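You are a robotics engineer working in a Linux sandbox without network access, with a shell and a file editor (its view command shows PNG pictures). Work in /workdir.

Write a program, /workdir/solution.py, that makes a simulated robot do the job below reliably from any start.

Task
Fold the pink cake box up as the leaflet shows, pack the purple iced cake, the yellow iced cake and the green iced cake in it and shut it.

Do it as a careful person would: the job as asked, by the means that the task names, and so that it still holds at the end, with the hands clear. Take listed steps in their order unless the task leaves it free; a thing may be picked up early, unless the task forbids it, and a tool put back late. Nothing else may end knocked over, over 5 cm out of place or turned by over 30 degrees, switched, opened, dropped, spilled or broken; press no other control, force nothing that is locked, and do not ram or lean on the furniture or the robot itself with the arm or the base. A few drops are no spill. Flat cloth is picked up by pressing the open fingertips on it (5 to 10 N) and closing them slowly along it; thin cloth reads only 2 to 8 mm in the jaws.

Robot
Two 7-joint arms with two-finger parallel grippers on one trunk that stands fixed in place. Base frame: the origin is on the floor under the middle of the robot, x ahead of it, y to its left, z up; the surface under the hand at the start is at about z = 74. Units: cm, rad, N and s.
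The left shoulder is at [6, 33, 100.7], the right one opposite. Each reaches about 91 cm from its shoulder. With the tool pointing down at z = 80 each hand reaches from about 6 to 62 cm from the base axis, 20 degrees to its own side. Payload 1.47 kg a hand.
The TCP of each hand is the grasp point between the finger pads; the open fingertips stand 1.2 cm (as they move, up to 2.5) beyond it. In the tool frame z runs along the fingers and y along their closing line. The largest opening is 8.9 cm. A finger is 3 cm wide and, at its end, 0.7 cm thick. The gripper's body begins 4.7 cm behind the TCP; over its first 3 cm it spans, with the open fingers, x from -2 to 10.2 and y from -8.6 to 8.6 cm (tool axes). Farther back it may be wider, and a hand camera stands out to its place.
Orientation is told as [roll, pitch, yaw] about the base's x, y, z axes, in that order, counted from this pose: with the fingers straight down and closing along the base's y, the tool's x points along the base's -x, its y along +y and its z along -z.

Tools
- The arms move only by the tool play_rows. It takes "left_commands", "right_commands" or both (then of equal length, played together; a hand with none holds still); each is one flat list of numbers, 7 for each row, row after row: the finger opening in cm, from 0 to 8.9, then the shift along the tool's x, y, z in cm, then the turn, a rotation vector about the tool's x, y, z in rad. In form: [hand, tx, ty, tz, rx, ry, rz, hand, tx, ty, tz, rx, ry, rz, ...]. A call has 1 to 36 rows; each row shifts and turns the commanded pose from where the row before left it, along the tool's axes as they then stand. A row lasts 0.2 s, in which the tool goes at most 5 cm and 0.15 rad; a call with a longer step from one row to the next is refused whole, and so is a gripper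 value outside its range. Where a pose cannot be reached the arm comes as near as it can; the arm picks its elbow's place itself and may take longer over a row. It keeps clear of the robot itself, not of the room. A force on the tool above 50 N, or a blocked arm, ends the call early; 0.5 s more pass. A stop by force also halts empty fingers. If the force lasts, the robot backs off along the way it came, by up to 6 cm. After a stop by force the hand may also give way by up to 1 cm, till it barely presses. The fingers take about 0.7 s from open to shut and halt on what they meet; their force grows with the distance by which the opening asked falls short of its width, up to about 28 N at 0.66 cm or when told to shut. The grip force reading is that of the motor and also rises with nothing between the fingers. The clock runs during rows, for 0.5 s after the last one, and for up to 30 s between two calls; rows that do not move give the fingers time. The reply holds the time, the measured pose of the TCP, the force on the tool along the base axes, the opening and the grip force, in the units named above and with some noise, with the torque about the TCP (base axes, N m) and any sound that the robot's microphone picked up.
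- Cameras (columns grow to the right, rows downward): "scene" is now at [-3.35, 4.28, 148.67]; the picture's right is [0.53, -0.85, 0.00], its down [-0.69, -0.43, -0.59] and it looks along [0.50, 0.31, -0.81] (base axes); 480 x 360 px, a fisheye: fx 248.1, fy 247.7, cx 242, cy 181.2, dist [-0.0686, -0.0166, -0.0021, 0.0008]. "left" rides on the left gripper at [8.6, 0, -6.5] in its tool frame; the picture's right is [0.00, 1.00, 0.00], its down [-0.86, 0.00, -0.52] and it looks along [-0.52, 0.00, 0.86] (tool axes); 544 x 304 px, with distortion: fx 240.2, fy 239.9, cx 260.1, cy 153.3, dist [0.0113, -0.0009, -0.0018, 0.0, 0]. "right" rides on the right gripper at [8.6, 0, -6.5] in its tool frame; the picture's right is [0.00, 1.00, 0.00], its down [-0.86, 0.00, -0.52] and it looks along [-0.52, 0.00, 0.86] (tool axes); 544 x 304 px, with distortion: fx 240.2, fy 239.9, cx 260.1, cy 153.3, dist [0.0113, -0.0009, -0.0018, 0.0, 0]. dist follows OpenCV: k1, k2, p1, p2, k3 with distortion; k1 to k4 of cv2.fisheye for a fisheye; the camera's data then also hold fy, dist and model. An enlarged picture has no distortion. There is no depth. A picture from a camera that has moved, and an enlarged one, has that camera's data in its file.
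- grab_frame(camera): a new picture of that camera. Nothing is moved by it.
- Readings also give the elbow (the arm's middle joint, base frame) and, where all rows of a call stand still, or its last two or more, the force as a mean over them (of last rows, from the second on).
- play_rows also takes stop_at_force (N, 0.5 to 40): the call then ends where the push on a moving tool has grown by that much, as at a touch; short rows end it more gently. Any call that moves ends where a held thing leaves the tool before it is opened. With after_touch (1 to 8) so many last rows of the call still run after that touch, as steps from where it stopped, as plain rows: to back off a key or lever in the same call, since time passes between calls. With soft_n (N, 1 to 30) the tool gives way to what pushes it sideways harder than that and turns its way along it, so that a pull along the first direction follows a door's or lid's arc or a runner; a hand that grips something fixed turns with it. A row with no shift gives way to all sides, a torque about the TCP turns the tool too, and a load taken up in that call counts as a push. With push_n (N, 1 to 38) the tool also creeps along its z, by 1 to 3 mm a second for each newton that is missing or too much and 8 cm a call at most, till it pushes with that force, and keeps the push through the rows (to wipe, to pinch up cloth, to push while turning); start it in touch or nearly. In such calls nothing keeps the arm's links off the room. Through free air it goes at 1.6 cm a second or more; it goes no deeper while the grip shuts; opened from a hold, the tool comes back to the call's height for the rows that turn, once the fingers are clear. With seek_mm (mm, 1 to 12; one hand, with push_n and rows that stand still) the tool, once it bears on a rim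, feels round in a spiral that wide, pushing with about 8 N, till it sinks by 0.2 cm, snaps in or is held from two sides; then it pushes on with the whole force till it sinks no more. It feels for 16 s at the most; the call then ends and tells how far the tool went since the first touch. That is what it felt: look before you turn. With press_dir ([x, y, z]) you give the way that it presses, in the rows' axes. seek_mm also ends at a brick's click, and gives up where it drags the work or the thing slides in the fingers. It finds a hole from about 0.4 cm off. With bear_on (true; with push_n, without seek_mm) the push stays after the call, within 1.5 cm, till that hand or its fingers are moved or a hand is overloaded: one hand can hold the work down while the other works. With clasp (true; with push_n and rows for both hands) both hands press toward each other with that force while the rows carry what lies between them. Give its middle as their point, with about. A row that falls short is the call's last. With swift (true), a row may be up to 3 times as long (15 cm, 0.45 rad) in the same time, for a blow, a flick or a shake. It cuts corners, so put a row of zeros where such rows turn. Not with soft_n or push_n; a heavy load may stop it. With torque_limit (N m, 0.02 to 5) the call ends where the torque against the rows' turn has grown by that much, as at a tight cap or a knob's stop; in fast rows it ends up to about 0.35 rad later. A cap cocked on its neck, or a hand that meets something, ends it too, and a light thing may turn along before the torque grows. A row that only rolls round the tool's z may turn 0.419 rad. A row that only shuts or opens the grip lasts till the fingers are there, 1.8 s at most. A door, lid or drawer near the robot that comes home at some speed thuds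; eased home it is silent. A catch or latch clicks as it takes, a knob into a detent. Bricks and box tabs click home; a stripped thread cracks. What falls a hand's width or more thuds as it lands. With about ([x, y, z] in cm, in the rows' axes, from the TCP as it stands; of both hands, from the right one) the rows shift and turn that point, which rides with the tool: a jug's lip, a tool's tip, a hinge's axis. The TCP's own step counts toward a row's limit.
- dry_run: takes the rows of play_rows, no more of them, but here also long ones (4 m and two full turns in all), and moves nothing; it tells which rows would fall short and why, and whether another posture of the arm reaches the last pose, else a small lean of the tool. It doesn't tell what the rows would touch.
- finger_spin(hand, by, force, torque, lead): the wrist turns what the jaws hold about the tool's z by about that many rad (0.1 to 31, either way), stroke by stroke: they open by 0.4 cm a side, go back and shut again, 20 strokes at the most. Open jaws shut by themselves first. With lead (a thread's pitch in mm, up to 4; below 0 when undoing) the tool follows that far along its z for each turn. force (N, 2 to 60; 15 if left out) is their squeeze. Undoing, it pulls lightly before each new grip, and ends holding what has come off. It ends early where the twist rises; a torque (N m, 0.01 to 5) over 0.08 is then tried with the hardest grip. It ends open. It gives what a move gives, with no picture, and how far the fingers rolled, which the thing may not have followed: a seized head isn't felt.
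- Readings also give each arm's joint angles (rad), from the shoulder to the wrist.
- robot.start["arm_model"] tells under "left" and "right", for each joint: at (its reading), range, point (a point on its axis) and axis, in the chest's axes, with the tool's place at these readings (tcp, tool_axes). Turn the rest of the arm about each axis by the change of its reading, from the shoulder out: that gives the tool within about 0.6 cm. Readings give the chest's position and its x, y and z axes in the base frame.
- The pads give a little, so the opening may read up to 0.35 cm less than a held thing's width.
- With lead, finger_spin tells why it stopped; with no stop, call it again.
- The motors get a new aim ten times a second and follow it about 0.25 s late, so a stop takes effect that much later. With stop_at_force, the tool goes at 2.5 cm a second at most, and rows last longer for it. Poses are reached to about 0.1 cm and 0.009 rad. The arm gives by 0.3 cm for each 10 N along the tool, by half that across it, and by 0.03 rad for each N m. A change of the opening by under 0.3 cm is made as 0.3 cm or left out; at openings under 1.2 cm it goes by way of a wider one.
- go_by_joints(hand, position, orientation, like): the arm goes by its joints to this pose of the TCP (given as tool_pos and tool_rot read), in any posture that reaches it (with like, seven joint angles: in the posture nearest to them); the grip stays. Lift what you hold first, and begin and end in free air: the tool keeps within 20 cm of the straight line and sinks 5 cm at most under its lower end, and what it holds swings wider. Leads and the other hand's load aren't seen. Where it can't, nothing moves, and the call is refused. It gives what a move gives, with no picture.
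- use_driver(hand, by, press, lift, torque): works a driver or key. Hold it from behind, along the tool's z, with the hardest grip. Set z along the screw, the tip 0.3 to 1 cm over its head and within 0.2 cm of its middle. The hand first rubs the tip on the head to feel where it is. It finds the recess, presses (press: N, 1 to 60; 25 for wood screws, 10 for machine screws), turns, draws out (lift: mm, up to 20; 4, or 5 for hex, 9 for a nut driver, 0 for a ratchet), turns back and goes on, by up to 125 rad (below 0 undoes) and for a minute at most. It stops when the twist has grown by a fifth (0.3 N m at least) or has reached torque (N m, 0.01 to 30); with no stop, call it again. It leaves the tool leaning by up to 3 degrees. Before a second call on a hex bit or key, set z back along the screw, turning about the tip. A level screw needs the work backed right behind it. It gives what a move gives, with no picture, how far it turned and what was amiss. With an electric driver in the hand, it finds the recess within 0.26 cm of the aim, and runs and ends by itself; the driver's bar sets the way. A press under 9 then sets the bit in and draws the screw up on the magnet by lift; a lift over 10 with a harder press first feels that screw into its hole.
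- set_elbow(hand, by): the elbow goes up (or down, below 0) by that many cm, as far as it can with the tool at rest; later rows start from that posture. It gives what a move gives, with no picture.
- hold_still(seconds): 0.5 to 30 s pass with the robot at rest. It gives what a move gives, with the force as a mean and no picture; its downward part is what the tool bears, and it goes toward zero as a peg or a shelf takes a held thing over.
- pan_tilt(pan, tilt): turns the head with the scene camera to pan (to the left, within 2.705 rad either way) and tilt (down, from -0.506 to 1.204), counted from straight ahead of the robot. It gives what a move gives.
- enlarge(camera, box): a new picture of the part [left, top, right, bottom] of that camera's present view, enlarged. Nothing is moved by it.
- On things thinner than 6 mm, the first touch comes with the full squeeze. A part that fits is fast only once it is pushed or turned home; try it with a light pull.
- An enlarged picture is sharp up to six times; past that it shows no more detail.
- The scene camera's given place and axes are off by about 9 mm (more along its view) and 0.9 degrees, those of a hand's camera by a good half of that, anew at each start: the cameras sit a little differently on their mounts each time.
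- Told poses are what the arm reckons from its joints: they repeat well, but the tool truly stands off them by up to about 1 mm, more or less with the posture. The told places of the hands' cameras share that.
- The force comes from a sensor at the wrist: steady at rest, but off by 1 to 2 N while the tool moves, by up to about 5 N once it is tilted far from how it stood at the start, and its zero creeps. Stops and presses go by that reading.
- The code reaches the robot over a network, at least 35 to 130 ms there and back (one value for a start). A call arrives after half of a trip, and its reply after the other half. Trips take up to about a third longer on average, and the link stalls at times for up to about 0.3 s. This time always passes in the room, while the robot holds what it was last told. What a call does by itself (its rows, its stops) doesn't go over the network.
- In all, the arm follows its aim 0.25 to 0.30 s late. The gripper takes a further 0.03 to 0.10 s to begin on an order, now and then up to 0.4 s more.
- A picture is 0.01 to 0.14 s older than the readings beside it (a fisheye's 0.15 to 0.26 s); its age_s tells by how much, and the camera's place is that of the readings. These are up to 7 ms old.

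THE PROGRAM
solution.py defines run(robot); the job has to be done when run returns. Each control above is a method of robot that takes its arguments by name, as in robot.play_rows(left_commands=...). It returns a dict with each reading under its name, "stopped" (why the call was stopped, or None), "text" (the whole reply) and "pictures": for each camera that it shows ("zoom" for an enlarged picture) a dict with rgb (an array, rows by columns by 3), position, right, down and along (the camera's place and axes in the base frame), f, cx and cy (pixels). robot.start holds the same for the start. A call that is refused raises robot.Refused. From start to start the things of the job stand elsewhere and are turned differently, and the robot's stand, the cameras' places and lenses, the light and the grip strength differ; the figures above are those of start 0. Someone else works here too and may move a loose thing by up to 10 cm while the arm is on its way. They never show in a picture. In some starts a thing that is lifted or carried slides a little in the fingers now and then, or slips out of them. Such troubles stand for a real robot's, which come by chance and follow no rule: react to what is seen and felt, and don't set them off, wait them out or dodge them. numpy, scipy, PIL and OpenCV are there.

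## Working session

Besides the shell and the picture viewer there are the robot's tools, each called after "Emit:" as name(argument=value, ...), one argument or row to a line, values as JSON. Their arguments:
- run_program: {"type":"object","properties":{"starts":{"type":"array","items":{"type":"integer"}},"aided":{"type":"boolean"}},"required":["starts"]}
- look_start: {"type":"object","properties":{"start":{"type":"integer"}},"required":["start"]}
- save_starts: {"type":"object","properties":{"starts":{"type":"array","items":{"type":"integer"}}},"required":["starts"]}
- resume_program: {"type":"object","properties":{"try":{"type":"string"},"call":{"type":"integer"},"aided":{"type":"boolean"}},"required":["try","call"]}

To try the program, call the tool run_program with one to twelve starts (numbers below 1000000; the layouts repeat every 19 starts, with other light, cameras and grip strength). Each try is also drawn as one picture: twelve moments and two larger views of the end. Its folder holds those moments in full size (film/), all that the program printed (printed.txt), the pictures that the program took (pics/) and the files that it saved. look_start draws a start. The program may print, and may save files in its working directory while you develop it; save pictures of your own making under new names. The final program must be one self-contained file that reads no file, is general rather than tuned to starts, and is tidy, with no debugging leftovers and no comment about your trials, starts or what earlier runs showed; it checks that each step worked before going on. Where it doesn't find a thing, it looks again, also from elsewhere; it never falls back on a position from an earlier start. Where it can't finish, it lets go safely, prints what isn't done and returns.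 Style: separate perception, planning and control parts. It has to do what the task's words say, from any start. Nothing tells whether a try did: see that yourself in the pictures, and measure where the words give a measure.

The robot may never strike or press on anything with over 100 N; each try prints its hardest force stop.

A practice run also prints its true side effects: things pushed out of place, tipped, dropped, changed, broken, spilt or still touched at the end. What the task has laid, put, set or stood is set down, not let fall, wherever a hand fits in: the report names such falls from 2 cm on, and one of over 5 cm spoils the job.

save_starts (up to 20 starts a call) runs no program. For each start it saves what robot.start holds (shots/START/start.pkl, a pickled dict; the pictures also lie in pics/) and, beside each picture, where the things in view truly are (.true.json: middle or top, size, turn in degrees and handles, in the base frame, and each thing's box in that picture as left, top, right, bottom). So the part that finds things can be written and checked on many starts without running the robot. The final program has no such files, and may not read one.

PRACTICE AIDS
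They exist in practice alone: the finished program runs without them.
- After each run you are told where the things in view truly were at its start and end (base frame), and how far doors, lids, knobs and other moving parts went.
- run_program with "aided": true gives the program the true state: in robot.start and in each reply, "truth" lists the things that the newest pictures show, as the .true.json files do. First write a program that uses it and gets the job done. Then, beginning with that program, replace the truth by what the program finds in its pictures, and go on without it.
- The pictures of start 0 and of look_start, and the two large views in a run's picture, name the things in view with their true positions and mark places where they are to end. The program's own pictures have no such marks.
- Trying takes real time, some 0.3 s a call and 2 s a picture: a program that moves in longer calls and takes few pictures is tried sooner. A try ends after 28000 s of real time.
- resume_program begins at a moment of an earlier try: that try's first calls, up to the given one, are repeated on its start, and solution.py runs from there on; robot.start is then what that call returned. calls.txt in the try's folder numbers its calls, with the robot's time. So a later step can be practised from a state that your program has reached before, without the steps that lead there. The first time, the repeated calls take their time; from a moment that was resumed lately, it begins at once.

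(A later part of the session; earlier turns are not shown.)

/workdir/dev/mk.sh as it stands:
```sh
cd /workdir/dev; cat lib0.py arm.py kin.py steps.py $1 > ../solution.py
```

```bash
cd /workdir && ls && wc -l src/*.py && cat src/mk.sh && cat src/p1.py src/p3.py
```

```text
dev
pics
runs
shots
solution.py
src
start0
  110 src/dbg.py
  159 src/p1.py
  335 src/p2.py
  386 src/p3.py
  197 src/p4.py
  543 src/p5.py
 1730 total
#!/bin/bash
# mk.sh            -> final ; mk.sh dbg 'PYCODE' ; mk.sh resume 'RUN RUN..' STEP 'PYCODE'
cd /workdir/src; cat p1.py p2.py p3.py p4.py p5.py > ../solution.py
if [ "$1" = dbg ]; then cat dbg.py >> ../solution.py; echo "$2" >> ../solution.py; fi
if [ "$1" = resume ]; then cat dbg.py >> ../solution.py
 for r in $2; do echo "STATES.append('$(cat ../runs/$r/state$3.txt)'); FIRST=$3" >> ../solution.py; echo $r $(grep "^STEP $3 " ../runs/$r/dbg.txt); done; echo "$4" >> ../solution.py; fi
python3 -m pyflakes ../solution.py 2>/dev/null | head; python3 -c "exec(open('/workdir/solution.py').read())"; wc -l ../solution.py
"""Fold the pink cake box, pack the three iced cakes in it and shut it.

The flat blank is slid round until its front points to the robot's right. One hand then holds it down while
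the other raises each panel and bends it past upright, so that it springs back to where it belongs.

Parts: geometry, perception, planning, control, the job. Lengths are in cm, angles in degrees.
Box frame: origin on the table under the middle of the floor, y toward the lid, z up.
"""
import re
from collections import namedtuple
from contextlib import suppress

import cv2
import numpy as np
from scipy.spatial.transform import Rotation

# ======================================================================================================
# Geometry
# ======================================================================================================

LEFT, RIGHT, SCENE = 'left', 'right', 'scene'
CAKES = ('purple', 'yellow', 'green')
NOMINAL_TABLE = 74.0
HALF = 0.135            # half the card's thickness
WALL = 4.3              # height of the walls
HALF_WIDTH, HALF_DEPTH = 8.65, 6.65
LID = 12.3              # from the lid's hinge to its flap


class Trouble(Exception):
    """A step could not be done."""


def vec(*parts):
    return np.array(parts, float)


UP = vec(0, 0, 1)


def cos(angle):
    return np.cos(np.radians(angle))


def sin(angle):
    return np.sin(np.radians(angle))


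def ray(angle):
    return vec(cos(angle), sin(angle))


def level(angle):
    return vec(cos(angle), sin(angle), 0)


def heading(x, y):
    return np.degrees(np.arctan2(y, x))


def wrap(angle, lowest=-180, period=360):
    return (angle - lowest) % period + lowest


def norm(v):
    return np.linalg.norm(v, axis=-1)


def turn(axis, angle):
    return Rotation.from_rotvec(np.radians(angle) * np.asarray(axis, float)).as_matrix()


class Frame:
    """A place and heading on the table."""

    def __init__(self, x, y, z, yaw=0.0):
        self.origin, self.yaw, self.rot = vec(x, y, z), yaw, turn(UP, yaw)

    def to_world(self, points):
        return self.origin + np.asarray(points, float) @ self.rot.T

    def to_local(self, points):
        return (np.asarray(points, float) - self.origin) @ self.rot


Panel = namedtuple('Panel', 'parent hinge outward outline')


def lay_out_blank():
    """The panels of the flat blank, parents first. 'near' is the -x half, 'far' the +x half."""
    def strip(name, parent, start, end, width, end_width=None):
        end_width = end_width or width
        panels[name] = Panel(parent, vec(0, start, 0), vec(0, np.sign(end - start), 0),
                             vec((-width, start, 0), (width, start, 0), (end_width, end, 0), (-end_width, end, 0)))

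    def pair(name, parent, hinge, outward, outline):
        for half, sign in (('near ', -1), ('far ', 1)):
            mirror = vec(sign, 1, 1)
            panels[half + name] = Panel(parent if parent in panels else half + parent, vec(*hinge, 0) * mirror,
                                        vec(*outward, 0) * mirror, vec(*[(*p, 0) for p in outline]) * mirror)

    panels = {}
    strip('floor', None, -HALF_DEPTH, HALF_DEPTH, HALF_WIDTH)
    strip('front wall', 'floor', -HALF_DEPTH, -10.95, 8.8)
    strip('wall top', 'front wall', -10.95, -11.6, 8.5)
    strip('inner wall', 'wall top', -11.6, -15.8, 8.3, 8.15)
    strip('back wall', 'floor', HALF_DEPTH, 10.95, 8.7)
    strip('lid', 'back wall', 10.95, 23.25, 8.25)
    strip('flap', 'lid', 23.25, 26.8, 7.7, 6.6)
    pair('side', 'floor', (HALF_WIDTH, 0), (1, 0), [(8.65, -6.4), (12.95, -6.4), (12.95, 6.4), (8.65, 6.4)])
    pair('front ear', 'side', (10.9, -6.4), (0, -1),
         [(9.0, -6.4), (12.8, -6.4), (12.8, -10.3), (12.1, -11.95), (9.0, -11.95)])
    pair('back ear', 'side', (10.9, 6.4), (0, 1), [(9.0, 6.4), (12.8, 6.4), (12.8, 9.9), (12.1, 11.3), (9.0, 11.3)])
    pair('wing', 'lid', (8.25, 19), (1, 0),
         [(8.25, 11.6), (9.6, 12.0), (10.9, 13.3), (11.75, 15.5), (11.75, 21.3), (8.25, 22.6)])
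    return panels


PANELS = lay_out_blank()
BLANK = np.vstack([panel.outline for panel in PANELS.values()])
MIDDLE = (BLANK.min(0) + BLANK.max(0)) / 2
TRAY = {'near side': 90, 'far side': 90, 'near front ear': 90, 'far front ear': 90,
        'front wall': 89, 'wall top': 81, 'inner wall': 98}
SHUT = {'back wall': 88, 'lid': 92, 'flap': 87}


def fold_up(angles):
    """For each panel the (rotation, shift) that takes its place on the blank to its place on the folded box."""
    placed = {'floor': (np.eye(3), HALF * UP)}
    for name, panel in PANELS.items():
        if panel.parent:
            rot, shift = placed[panel.parent]
            own = turn(np.cross(panel.outward, UP), angles[name])
            placed[name] = (rot @ own, shift + rot @ (panel.hinge - own @ panel.hinge))
    return placed


class Box:
    """What is known of the box: its frame, its crease angles, and which of those are only roughly known."""

    def __init__(self, frame):
        self.frame = frame
        self.angles = dict.fromkeys(PANELS, 0.0)
        self.loose = set()

    def set_angle(self, name, angle, loose=True):
        self.angles[name] = angle
        (self.loose.add if loose else self.loose.discard)(name)

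    def is_firm(self, name):
        return name is None or (name not in self.loose and self.is_firm(PANELS[name].parent))

    def slabs(self, angles=None):
        """For each panel its two faces in the world: an array of (face, corner, xyz)."""
        faces = vec(HALF, -HALF)[:, None, None] * UP
        return {name: self.frame.to_world((PANELS[name].outline + faces) @ rot.T + shift)
                for name, (rot, shift) in fold_up(angles or self.angles).items()}




# ======================================================================================================
# Planning
# ======================================================================================================

# A hand's pose: the point between the fingertips, the tool's axes and the opening. None means "as before".
Pose = namedtuple('Pose', 'tip rot gap', defaults=(None, None, None))
STAY = Pose()
POINTING_DOWN = np.diag([-1.0, 1.0, -1.0])
CAMERA_PLACE, CAMERA_AXIS = vec(8.6, 0, -6.5), vec(-0.52, 0, 0.854)
WRIST = 24.7            # from the TCP back to the wrist
REACH = 69.5            # from the shoulder to the wrist


def stance(yaw, lean=0, toward=0):
    """Tool axes with the wrist leant toward a bearing. At yaw -180 the jaws close along y, the camera at +x."""
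    return turn(level(toward + 90), lean) @ turn(UP, yaw) @ POINTING_DOWN


def tip_length(gap):
    """How far the fingertips stand beyond the TCP."""
    return np.sqrt(30.25 - (gap / 2 - 0.92) ** 2) - 2.96


def wrist(pose):
    return pose.tip - (tip_length(pose.gap) + WRIST) * pose.rot[:, 2]


def within_reach(pose, shoulder):
    """The pose, leant about its tip toward the shoulder as far as the arm's length asks."""
    for _ in range(4):
        stretch = wrist(pose) - shoulder
        axis = np.cross(pose.rot[:, 2], stretch) / norm(stretch) * max(0, norm(stretch) - REACH) / WRIST
        pose = pose._replace(rot=Rotation.from_rotvec(axis).as_matrix() @ pose.rot)
    return pose


def trace(start, ways, step, swing):
    """Cut the straight lines through some poses into rows."""
    path = []
    for way in ways:
        end = Pose(*[old if new is None else new for old, new in zip(start, way)])
        shift, opening = end.tip - start.tip, end.gap - start.gap
        twist = Rotation.from_matrix(start.rot.T @ end.rot).as_rotvec()
        count = int(max(norm(shift) / step, norm(twist) / swing, abs(opening) / 2.5)) + 1
        path += [Pose(start.tip + t * shift, start.rot @ Rotation.from_rotvec(t * twist).as_matrix(),
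                      start.gap + t * opening) for t in np.arange(1, count + 1) / count]
        start = end
    return path


class Arm:
    """An arm's kinematics, for choosing postures with the elbow up and the joints off their limits."""

    def __init__(self, start, side):
        model, chest, axes = start['arm_model'][side], vec(*start['chest position']), vec(*start['chest axes'])
        self.zero, (self.lowest, self.highest) = vec(*model['at']), vec(*model['range']).T
        self.points, self.axes = chest + model['point'] @ axes, model['axis'] @ axes
        self.tcp, self.rot = chest + model['tcp'] @ axes, (model['tool_axes'] @ axes).T
        self.shoulder = self.points[0]

    def forward(self, joints):
        turns = Rotation.from_rotvec(self.axes * (joints - self.zero)[:, None]).as_matrix()
        rot, shift, points, axes = np.eye(3), np.zeros(3), np.zeros((7, 3)), np.zeros((7, 3))
        for i in range(7):
            points[i], axes[i] = rot @ self.points[i] + shift, rot @ self.axes[i]
            rot = rot @ turns[i]
            shift = points[i] - rot @ self.points[i]
        return rot @ self.tcp + shift, rot @ self.rot, points, axes

    def swivel(self, joints):
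        shoulder, _, _, elbow, wrist = self.forward(joints)[2][:5]
        along = (wrist - shoulder) / norm(wrist - shoulder)
        top = UP - along * along[2]
        return np.arctan2((elbow - shoulder) @ np.cross(top, along), (elbow - shoulder) @ top)

    def solve(self, tcp, rot, swivel, joints):
        for _ in range(30):
            at, axes_at, points, axes = self.forward(joints)
            now = self.swivel(joints)
            error = np.r_[(tcp - at) / 30, Rotation.from_matrix(rot @ axes_at.T).as_rotvec(), swivel - now]
            if np.abs(error).max() < 1e-3:
                return wrap(joints, -np.pi, 2 * np.pi)
            swivel_slope = [(self.swivel(joints + 1e-4 * step) - now) / 1e-4 for step in np.eye(7)[:4]] + [0] * 3
            slope = np.vstack([np.cross(axes, at - points).T / 30, axes.T, swivel_slope])
            change = slope.T @ np.linalg.solve(slope @ slope.T + 1e-4 * np.eye(7), error)
            joints = joints + change * min(1, 0.5 / np.abs(change).max())
        return None

    def posture(self, tcp, rot, present, wall, may_flip):
        x, y, _ = tcp - WRIST * rot[:, 2] - self.shoulder
        best = (np.inf, None)
        for swivel in (0, -20, 20, -40):
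            for bend in ((0, 0.9), (0, -0.7), (1.4, 0.7), (-1.4, 0.7)):
                if best[0] < abs(swivel) / 40:
                    continue
                guess = vec(np.arctan2(y, x) * self.axes[0, 2], 0.4, 0, 1.9, *bend, 0)
                joints = self.solve(tcp, rot, np.radians(swivel), guess)
                margin = 0 if joints is None else np.minimum(joints - self.lowest, self.highest - joints).min()
                if margin > 0.05 and (may_flip or joints[5] > 0):
                    cost = (abs(swivel) / 40 + 6 * max(0, 0.5 - margin) + 0.1 * np.abs(joints - present).sum()
                            + 0.3 * abs(joints[4]) + 3 * max(0, 0.4 - abs(joints[5]))
                            + max(0, self.forward(joints)[2][2:, 1].max() + 12 - wall))
                    best = min(best, (cost, joints), key=lambda option: option[0])
        return best[1]


def view_pose(target, bearing, height, shoulder):
    """A pose whose camera looks at the target from that bearing, or from as near to it as the arm reaches."""
    rot, camera = stance(bearing - 180), target + height * (UP + 0.6 * level(bearing))
    stretch = camera - rot @ (CAMERA_PLACE + WRIST * UP) - shoulder
    camera = camera - stretch * (1, 1, 0) * max(0, 1 - (REACH - 3.5) / norm(stretch))
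    rot = Rotation.from_rotvec(np.cross(rot @ CAMERA_AXIS, (target - camera) / norm(target - camera))).as_matrix() @ rot
    return Pose(camera - rot @ (CAMERA_PLACE - tip_length(8.9) * UP), rot, 8.9)


# ------------------------------------------------------------------------------ laying out the table

def work_frame(table, height):
    """Where the box is folded: in reach of both hands, with room for them all round."""
    y = min(table.left - 47, max(8, table.right + 28))
    x = max(table.front + 15, min(47, table.far - 28, 54 - 0.6 * y))
    return Frame(x, y, height)


def slide_path(start, goal, table):
    """The frames that the blank goes through: it shifts to the goal early, while it turns about its middle."""
    swing, first, last = wrap(goal.yaw - start.yaw), start.to_world(MIDDLE), goal.to_world(MIDDLE)
    frames = [start]
    for t in np.linspace(0, 1, int(max(abs(swing) / 3, norm(last - first) / 0.4)) + 3)[1:]:
        yaw = start.yaw + t * swing
        frame = Frame(*(first + min(1, 2.5 * t) * (last - first) - turn(UP, yaw) @ MIDDLE), yaw)
        frame.origin[0] -= max(0, frame.to_world(BLANK)[:, 0].max() + 2 - table.far)
        frames.append(frame)
    return frames


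def first_stroke(frames):
    """As many of the frames as the hands can turn the blank through without stepping round."""
    strokes = 1 + abs(wrap(frames[-1].yaw - frames[0].yaw)) // 66
    return frames[:int(np.ceil(len(frames) / strokes))]


def slide_spots(frames, wall):
    """Where on the blank the left and the right fingertip press to take it through these frames: on opposite
    outer panels, as nearly side by side as can be."""
    pairs = vec(((0, 25), (0, -13.7)), ((10.9, 8.7), (-10.9, -9)), ((-10.9, 8.7), (10.9, -9)), ((11.2, 0), (-11.2, 0)))
    pairs = np.pad(np.vstack([pairs, pairs[:, ::-1]]), ((0, 0), (0, 0), (0, 1)))

    def merit(pair):
        left, right = np.transpose([frame.to_world(pair)[:, 1] for frame in frames])
        return (left - right).min() / norm(pair[0] - pair[1]) - max(0, left.max() + 14 - wall)

    return dict(zip((LEFT, RIGHT), max(pairs, key=merit)))


def slide_poses(frames, spot, shoulder):
    """A fingertip's poses on that spot, in the world. It turns with the blank, and ends a little beyond the goal
    because the arm gives."""
    farthest = max(frames, key=lambda frame: norm(frame.to_world(spot) - shoulder))
    upright = Pose(farthest.to_world(spot), stance(farthest.yaw - frames[len(frames) // 2].yaw - 180), 0)
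    rot = farthest.rot.T @ within_reach(upright, shoulder).rot
    spot = spot + np.clip(12 * rot[:, 2], -1, 1) * (1, 1, 0)
    poses = [Pose(frame.to_world(spot), frame.rot @ rot, 0) for frame in frames]
    last_step = poses[-1].tip - poses[-2].tip
    return poses + [Pose(poses[-1].tip + 0.3 * last_step / (norm(last_step) + 1e-6), poses[-1].rot, 0)]


def out_of_the_way(points, frames, margin=0.0):
    """Which points lie clear of the sliding blank, and of the hands that fold it in its last frame."""
    x, y, _ = frames[-1].to_local(points).T
    clear = (y > 32.5 + margin) | ((y < -20 - margin) & (np.abs(x) > 7 + margin))
    bearings = np.transpose([level(bearing) for bearing in range(0, 360, 10)])
    for frame in frames:
        clear &= (frame.to_local(points) @ bearings - (BLANK @ bearings).max(0)).max(-1) > 3.8 + margin
    return clear


# --------------------------------------------------------------------------------- carrying the cakes

SLOTS = (vec(-4.8, 0.6, 2 * HALF), vec(0, 0.6, 2 * HALF), vec(4.8, 0.6, 2 * HALF))
CARRY = 3.0             # height of a carried cake's foot


class Grasp(namedtuple('Grasp', 'yaw lean lengthwise')):
    """A way to hold a cake: by its ends or by its sides, with the hand leant away from its camera."""

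    @property
    def shut(self):
        return 5.4 if self.lengthwise else 3.75

    @property
    def height(self):
        return max(0.6, 0.3 + 1.5 * abs(sin(self.lean)))

    @property
    def fits_tray(self):
        return self.lengthwise and not self.lean

    def at(self, foot):
        return Pose(foot + self.height * UP, stance(self.yaw, self.lean, self.yaw), self.shut + 2.6)


class Surroundings:
    """What a hand at a cake has to keep clear of: wall, leaflet, low points and high ones, all in the world."""
    BODY = vec(*[(x, y * side, -7.2) for x, y in ((10.2, 1.6), (2, 8.6), (-2, 8.6)) for side in (-1, 1)], (-6, 0, -15))

    def __init__(self, table, shoulder, low, high):
        self.table, self.shoulder, self.low, self.high = table, shoulder, low, high

    def room(self, pose):
        fingers = pose.tip + vec(*[(x, y * (pose.gap / 2 + 0.8), 0) for x in (-1.5, 1.5) for y in (-1, 1)]) @ pose.rot.T
        body, stretch = pose.tip + self.BODY @ pose.rot.T, wrist(pose) + CARRY * UP - self.shoulder
        forearm = wrist(pose) - 7.6 * stretch / norm(stretch)
        rooms = [self.table.wall - body[:, 1].max(), self.table.wall - 10.5 - forearm[1],
                 self.table.far - body[:, 0].max(), REACH + 1 - norm(stretch)]
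        rooms += [norm((fingers - point)[:, :2]).min() - radius for point, radius in self.low]
        rooms += [norm((np.vstack([body, fingers]) - point)[:, :2]).min() - 1.5 for point in self.high]
        return min(rooms)

    def grasp(self, cake):
        """Take the cake by its ends with an upright hand if there is room for that."""
        def merit(grasp):
            return (min(self.room(grasp.at(cake.centre)), 1.5) + 0.7 * grasp.lengthwise - abs(grasp.lean) / 40
                    - abs(grasp.yaw + 180) / 1000)

        forearm = heading(*(cake.centre - self.shoulder)[:2])
        bearings = [wrap(cake.yaw + 90 * quarter) for quarter in range(4)]
        return max((Grasp(bearing - 180, lean, bool(quarter % 2)) for quarter, bearing in enumerate(bearings)
                    for lean in (0, -12, 12, 24, 36) if abs(wrap(bearing - forearm)) < 150), key=merit)

    def parking_spot(self, cake, grasp, frames):
        """The nearest free spot on this hand's side of the box, from which the cake can go straight to the tray."""
        spots = self.table.free_spots(6)
        spots = spots[out_of_the_way(spots, frames, 1.5) & (frames[-1].to_local(spots)[:, 1] * self.shoulder[1] > 0)]
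        for spot in spots[np.argsort(norm(spots - cake.centre))]:
            if all(norm(spot - point) > 5 + radius for point, radius in self.low) and self.room(grasp.at(spot)) > 1:
                later = self.grasp(cake._replace(centre=spot))
                if later.fits_tray and self.room(later.at(spot)) > 1.7:
                    return spot
        raise Trouble('there is no free spot for a cake')


def route_to_slot(start, slot):
    """Way points of a cake's foot (box frame): low over the table, round the raised lid, then over the wall.
    The hand has room to turn at the second one."""
    over = WALL + 0.9
    if start[1] > 0:
        lane = np.clip(start[1], 30, 35)
        approach = [(start[0], lane, CARRY), (15.5, lane, CARRY), (15.5, slot[1] + 3, CARRY), (12.5, slot[1], over)]
    else:
        approach = [(start[0], -16, CARRY), (slot[0], -16, CARRY), (slot[0], -11.5, over)]
    return vec(*approach, (*slot[:2], over))


# ------------------------------------------------------------------------------------ folding strokes

# One hand holds the box down while the other folds: which hand, where, how it stands and how it pulls.
Hold = namedtuple('Hold', 'side spot rot pull')
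FLOOR_FAR = Hold(LEFT, vec(2, 0, 0), stance(-180, 45, 60), vec(5, 0))
FLOOR_NEAR = Hold(RIGHT, vec(-1, 0, 0), stance(-30, 45, -120), vec(-5, 0))
FLOOR_BACK = Hold(LEFT, vec(0, 2.5, 0), stance(-180, 38, 90), vec(0, 0))
LID_FAR = Hold(RIGHT, vec(2, 17.5, 0), stance(-180, 45, -80), vec(5, 0))
LID_NEAR = Hold(RIGHT, vec(-2, 17.5, 0), stance(-180, 45, -100), vec(-5, 0))
LID_BACK = Hold(RIGHT, vec(0, 12.5, 0), stance(-180, 42, -90), vec(0, -4))

# A crease keeps half of its bend, and a little more if it is held there for some seconds. The flap is left
# short of square, so that it bears on the inner wall and keeps the lid shut.
Fold = namedtuple('Fold', 'hold yaw bend dwell least')
FOLDS = {
    'near side': Fold(FLOOR_FAR, -270, 146, 8, 82),
    'far side': Fold(FLOOR_NEAR, -90, 146, 8, 82),
    'far back ear': Fold(FLOOR_NEAR, -90, 150, 8, 70),
    'near back ear': Fold(FLOOR_NEAR, -90, 150, 8, 70),
    'far front ear': Fold(FLOOR_BACK, -270, 153, 8, 70),
    'near front ear': Fold(FLOOR_BACK, -270, 153, 8, 70),
    'near wing': Fold(LID_FAR, -90, 153, 8, 84),
    'far wing': Fold(LID_NEAR, -90, 153, 8, 84),
    'flap': Fold(LID_BACK, -180, 120, 0.5, 50),
}


class Lever:
    """Poses in which the pad of the outer finger works on a panel that turns about a level hinge."""
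    GAP = 3.0

    def __init__(self, name, yaw, length=None):
        panel = PANELS[name]
        self.hinge, self.outward = panel.hinge, panel.outward
        self.length = length or ((panel.outline - panel.hinge) @ panel.outward).max()
        self.rot = stance(yaw, 10, heading(*panel.outward[:2]))
        self.pad = self.rot[:, 1] * np.sign(self.rot[:, 1] @ self.outward) * self.GAP / 2

    def at(self, out, up):
        return Pose(self.hinge + out * self.outward + up * UP - self.pad, self.rot, self.GAP)

    def place(self, pose):
        point = pose.tip + self.pad - self.hinge
        return vec(point @ self.outward, point[2])

    def under_edge(self, angle, depth=0.9, shortening=0):
        out, up = (self.length - shortening) * ray(angle)
        return self.at(out + 0.18 * depth, max(up - depth, 0.2))

    def on_face(self, angle):
        return self.at(*((self.length - 0.9) * ray(angle) + 0.15 * ray(angle - 90) + (0, HALF)))


def ear_pose(name, yaw, angle, gap=0, up=0):
    """The shut fingers against the outer face of an ear that stands at that angle."""
    mirror = np.sign(PANELS[name].hinge)
    along, face = mirror * level(90 + angle), mirror * level(angle)
    lean, upright = np.interp(angle, (45, 90), (8, 0)), stance(yaw)
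    finger = 1.5 * abs(face @ upright[:, 0]) + (1.15 + 0.016 * lean) * abs(face @ upright[:, 1])
    tip = mirror * (HALF_WIDTH, 6.4, 0) + 3.4 * along + (HALF + gap + finger) * face + (0.5 + up + 0.02 * lean) * UP
    return Pose(tip, stance(yaw, lean, 90 - 90 * mirror[0]), 0)


# The front wall is rolled in the plane x = 0; points are (y, z) from its foot.

def jaws(outer, inner):
    """The pose that puts the two fingertips at these points."""
    y, z = (outer + inner) / 2
    return Pose(vec(0, y - HALF_DEPTH, z), stance(-180, heading(*(inner - outer)), -90), norm(inner - outer))


def on_inner_wall(wall, roll, distance, lean=0):
    """Where the inner fingertip bears on the inner wall, rolled that far from a front wall at that angle."""
    chain = WALL * ray(180 - wall) + 0.65 * ray(180 - wall - min(0.8 * roll, 88)) + distance * ray(180 - wall - roll)
    return chain + (0, HALF) + (HALF + 0.65 * max(0, sin(wall + roll + lean))) * ray(270 - wall - roll)


def one_finger(point, lean):
    return jaws(point - 4.4 * ray(lean), point)


def pushing_over():
    """The inner fingertip stands the front wall up and tips the inner wall over the ears."""
    stages = [(wall, wall / 8, 58) for wall in (45, 60, 75, 90)] + [(91, 35, 58), (91, 60, 52), (91, 85, 40),
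                                                                    (90, 110, 25)]
    return [one_finger(vec(-11, 12), 55), one_finger(vec(-11, 5.2), 58),
            *[one_finger(on_inner_wall(wall, roll, 2.9, lean), lean) for wall, roll, lean in stages]]


def regaining_wall():
    """The outer pad stands up a wall that was rolled and has sprung back."""
    outer = [vec(-4.5, 9), vec(-4.5, 1), vec(-2.4, 1.2), vec(-1.2, 1.9), vec(-0.5, 2.4), vec(-HALF, 2.6)]
    return [jaws(point, point + 7.2 * ray(25)) for point in outer] + [straddle(89, 110, 2.6, 3.2)]


def straddle(wall, roll, height, distance):
    return jaws(vec(0, HALF) + height * ray(180 - wall) + HALF * ray(270 - wall), on_inner_wall(wall, roll, distance))


def squeeze(gap, height):
    return jaws(vec(-HALF, height), vec(gap - HALF, height))


# The lid is worked in the same plane; points are (y, z) in the box frame.

def on_lid(wall, lid, distance, off=HALF):
    return vec(HALF_DEPTH, HALF) + WALL * ray(wall) + distance * ray(wall + lid) + off * ray(wall + lid - 90)


def lifting_flap(angle):
    """The jaws hold the flap and have raised the lid's end to that angle."""
    lean = 0.42 * angle
    return Pose(vec(0, *(on_lid(0.8 * angle, 0.27 * angle, LID, 0) + 1.47 * ray(90 + lean))), stance(-180, lean, -90))


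def pushing_lid(wall, lid, distance=10.4):
    """The shut fingers behind the lid: as a ramp under its end at first, then with their tip on its face."""
    lean = np.interp(wall + lid, (15, 60), (28, 45))
    if wall + lid + lean < 90:
        tip = on_lid(wall, lid, LID + HALF) - 0.9 * ray(180 - lean) - (LID + HALF - distance) * ray(90 - lean)
    else:
        tip = on_lid(wall, lid, distance) + 0.65 * ray(-lean) * np.sign(sin(wall + lid + lean))
    return Pose(vec(0, *tip), stance(-180, lean, 90), 0)


def guiding_flap(lid, flap, distance, gap=0):
    """The shut fingers bend the flap in, with the back wall upright and the lid at that angle."""
    angle = 90 + lid + flap
    point = on_lid(90, lid, LID, 0) + distance * ray(angle) + (HALF + gap) * ray(angle - 90)
    return Pose(vec(0, *(point - 0.65 * ray(55))), stance(-180, 55, -90), 0)
```

```bash
cd /workdir && cat src/p4.py
```

```text
# ======================================================================================================
# Control
# ======================================================================================================

class Slipped(Trouble):
    """What the hand carried has left it."""


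class Rig:
    """The robot, with poses and forces told in the box's frame."""

    def __init__(self, robot, box):
        self.robot, self.box, self.readings = robot, box, robot.start
        self.clicks, self.wall = 0, np.inf
        self.cameras = {name: Camera(name) for name in (LEFT, RIGHT, SCENE)}
        self.hands = {side: Hand(self, side) for side in (LEFT, RIGHT)}
        self.overview = None

    @property
    def frame(self):
        return self.box.frame

    def local(self, tip, rot=None, gap=None):
        """A pose that is given in the world."""
        return Pose(self.frame.to_local(tip), None if rot is None else self.frame.rot.T @ rot, gap)

    def call(self, control, **arguments):
        try:
            reply = getattr(self.robot, control)(**arguments)
        except self.robot.Refused as refusal:
            raise Trouble(f'{control} was refused: {refusal}') from None
        if 'left_tool_pos' in reply:
            self.readings = reply
        self.clicks += ''.join(re.findall(r'heard:.*', reply.get('text', ''))).count('click')
        return reply

    def wait(self, seconds):
        self.call('hold_still', seconds=seconds)

    def look(self, name):
        picture = Picture(self.call('grab_frame', camera=name)['pictures'][name], self.cameras[name])
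        if name == SCENE:
            self.overview = picture
        return picture

    def zoom(self, points):
        """An enlarged picture from the head camera that holds these points of the world."""
        pixels, size = self.overview.project(points), vec(*self.overview.rgb.shape[1::-1])
        half = size / 2 * min(1, ((np.ptp(pixels, axis=0) + 24) / size).max())
        middle = np.clip((pixels.min(0) + pixels.max(0)) / 2, half, size - half)
        reply = self.call('enlarge', camera=SCENE, box=[*(middle - half).tolist(), *(middle + half).tolist()])
        return Picture(reply['pictures']['zoom'], self.cameras[SCENE])

    def move(self, ways, step=4.0, swing=0.13, **options):
        """Take each hand through its way points. Returns True if that ended early at a touch."""
        paths = {hand: trace(hand.pose(), poses, step, swing) for hand, poses in ways.items()}
        count, done, restarts = max(map(len, paths.values())), 0, 0
        while done < count:
            rows = range(done, min(count, done + 36))
            commands = {hand.side + '_commands': hand.rows([path[min(i, len(path) - 1)] for i in rows])
                        for hand, path in paths.items()}
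            stopped = self.call('play_rows', **commands, **options)['stopped']
            for hand in paths:
                hand.update_aim(bool(stopped) or 'push_n' in options)
            if not stopped:
                done = rows.stop
            elif 'as much as was asked' in stopped:
                return True
            elif 'held thing left' not in stopped or restarts > 4:
                raise Trouble(stopped)
            elif any(hand.grasp for hand in paths):
                raise Slipped(stopped)
            else:
                restarts += 1
                done += int(re.search(r'row (\d+)', stopped).group(1)) - 1
        return False


class Hand:
    def __init__(self, rig, side):
        self.rig, self.side, self.arm = rig, side, Arm(rig.readings, side)
        self.aim, self.gap = self.tool(), min(8.9, self.read('grip_width'))
        self.grasp, self.strain = None, np.zeros(3)

    def read(self, name):
        return self.rig.readings[f'{self.side}_{name}']

    def tool(self):
        return vec(*self.read('tool_pos')), Rotation.from_euler('xyz', self.read('tool_rot')).as_matrix() @ POINTING_DOWN

    def force(self):
        return self.read('contact_force') @ self.rig.frame.rot

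    def pose(self, measured=False):
        (tcp, rot), gap = (self.tool(), self.read('grip_width')) if measured else (self.aim, self.gap)
        return Pose(self.rig.frame.to_local(tcp + tip_length(gap) * rot[:, 2]), self.rig.frame.rot.T @ rot, gap)

    def tool_at(self, pose):
        frame = self.rig.frame
        tip, rot, gap = within_reach(Pose(frame.to_world(pose.tip), frame.rot @ pose.rot, pose.gap), self.arm.shoulder)
        return tip - tip_length(gap) * rot[:, 2], rot

    def rows(self, path):
        """The commands that take the aim along a path."""
        commands = []
        for pose in path:
            (tcp, rot), self.aim = self.aim, self.tool_at(pose)
            self.gap = float(np.clip(pose.gap, 0, 8.9))
            commands += [self.gap, *((self.aim[0] - tcp) @ rot), *Rotation.from_matrix(rot.T @ self.aim[1]).as_rotvec()]
        return [float(number) for number in commands]

    def update_aim(self, lost):
        """After a stop, a press or a row that fell short, the robot goes on from where the tool is."""
        tcp, rot = self.tool()
        astray = norm(tcp - self.aim[0]) > 0.5 or Rotation.from_matrix(rot.T @ self.aim[1]).magnitude() > 0.04
        if lost or (astray and norm(self.force()) < 2.5):
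            self.aim = tcp, rot

    def move(self, *ways, **options):
        return self.rig.move({self: ways}, **options)

    def shift(self, *offset, **options):
        self.move(Pose(self.pose().tip + offset), **options)

    def jump(self, pose, may_flip=True):
        """Go to a pose through free air, in a well-chosen posture. A flipped wrist cannot be stood upright."""
        if pose.gap is not None and abs(pose.gap - self.gap) > 0.2:
            self.move(Pose(gap=pose.gap))
        tcp, rot = self.tool_at(pose._replace(gap=self.gap))
        if norm(tcp - self.aim[0]) < 1 and np.allclose(rot, self.aim[1], atol=0.05):
            self.move(pose)
            return
        joints = self.arm.posture(tcp, rot, self.read('joint angles'), self.rig.wall, may_flip)
        if joints is None:
            raise Trouble(f'the {self.side} hand does not reach')
        stopped = self.rig.call('go_by_joints', hand=self.side, position=tcp.tolist(), like=joints.tolist(),
                                orientation=Rotation.from_matrix(rot @ POINTING_DOWN).as_euler('xyz').tolist())['stopped']
        self.aim = tcp, rot
        self.update_aim(bool(stopped))
        if stopped:
            raise Trouble(stopped)

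    def come_down(self, *ways, force=6):
        if self.move(*ways, step=0.5, stop_at_force=force):
            raise Trouble(f'the {self.side} hand came down on something')

    def touch(self, pose, depth, force=3):
        """From a pose, go down until the fingers touch. Returns the force read before the touch."""
        self.come_down(pose, STAY, STAY)
        idle = self.force()
        if not self.move(Pose(pose.tip - depth * UP), step=0.2, stop_at_force=force):
            raise Trouble(f'the {self.side} hand touched nothing')
        return idle

    def press(self, force, shift=(0, 0, 0)):
        """Press straight down, and keep on pressing until this hand moves again."""
        pose = self.pose()
        self.move(Pose(pose.tip + shift), STAY, STAY, STAY, step=0.3, push_n=force, bear_on=True,
                  press_dir=(-UP @ pose.rot).tolist())

    def hold_down(self, hold, force=30):
        """Pin the box, and trim the sideways force so that it stays put when the other hand pushes."""
        self.jump(Pose(hold.spot + 12 * UP, hold.rot, 0))
        idle = self.touch(Pose(hold.spot + 1.5 * UP), 1.5)
        self.press(12)
        felt = self.force() - idle
        excess = felt[:2] * force / max(felt[2], 8) - hold.pull
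        for _ in range(3):
            shift = vec(*excess, 0) / 16
            self.strain += shift
            self.press(force, shift)
            excess = (self.force() - idle)[:2] - hold.pull
            if norm(excess) < 2:
                break

    def let_up(self):
        """Come off what the hand presses on without dragging it."""
        relaxed, self.strain = self.pose().tip - self.strain, np.zeros(3)
        self.move(Pose(relaxed + 1.4 * UP), Pose(relaxed + 4 * UP), step=0.7)
        self.update_aim(True)
        self.shift(*(5 * UP - 5 * self.pose().rot[:, 2]))

    def withdraw(self):
        """Set down what the hand carries, let go, and back out along the fingers."""
        grasp, self.grasp = self.grasp, None
        if grasp and self.read('gripper_force') > 0.4:
            self.move(Pose(self.pose().tip * (1, 1, 0) + grasp.height * UP), step=0.3, stop_at_force=3)
        if grasp or (self.read('gripper_force') > 5 and self.read('grip_width') > 0.2):
            self.move(Pose(gap=min(8.9, self.read('grip_width') + 2)), STAY, STAY)
        if self.pose().tip[2] < 12:
            self.let_up()

    def look(self):
        self.rig.wait(0.5)
        return self.rig.look(self.side)
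```

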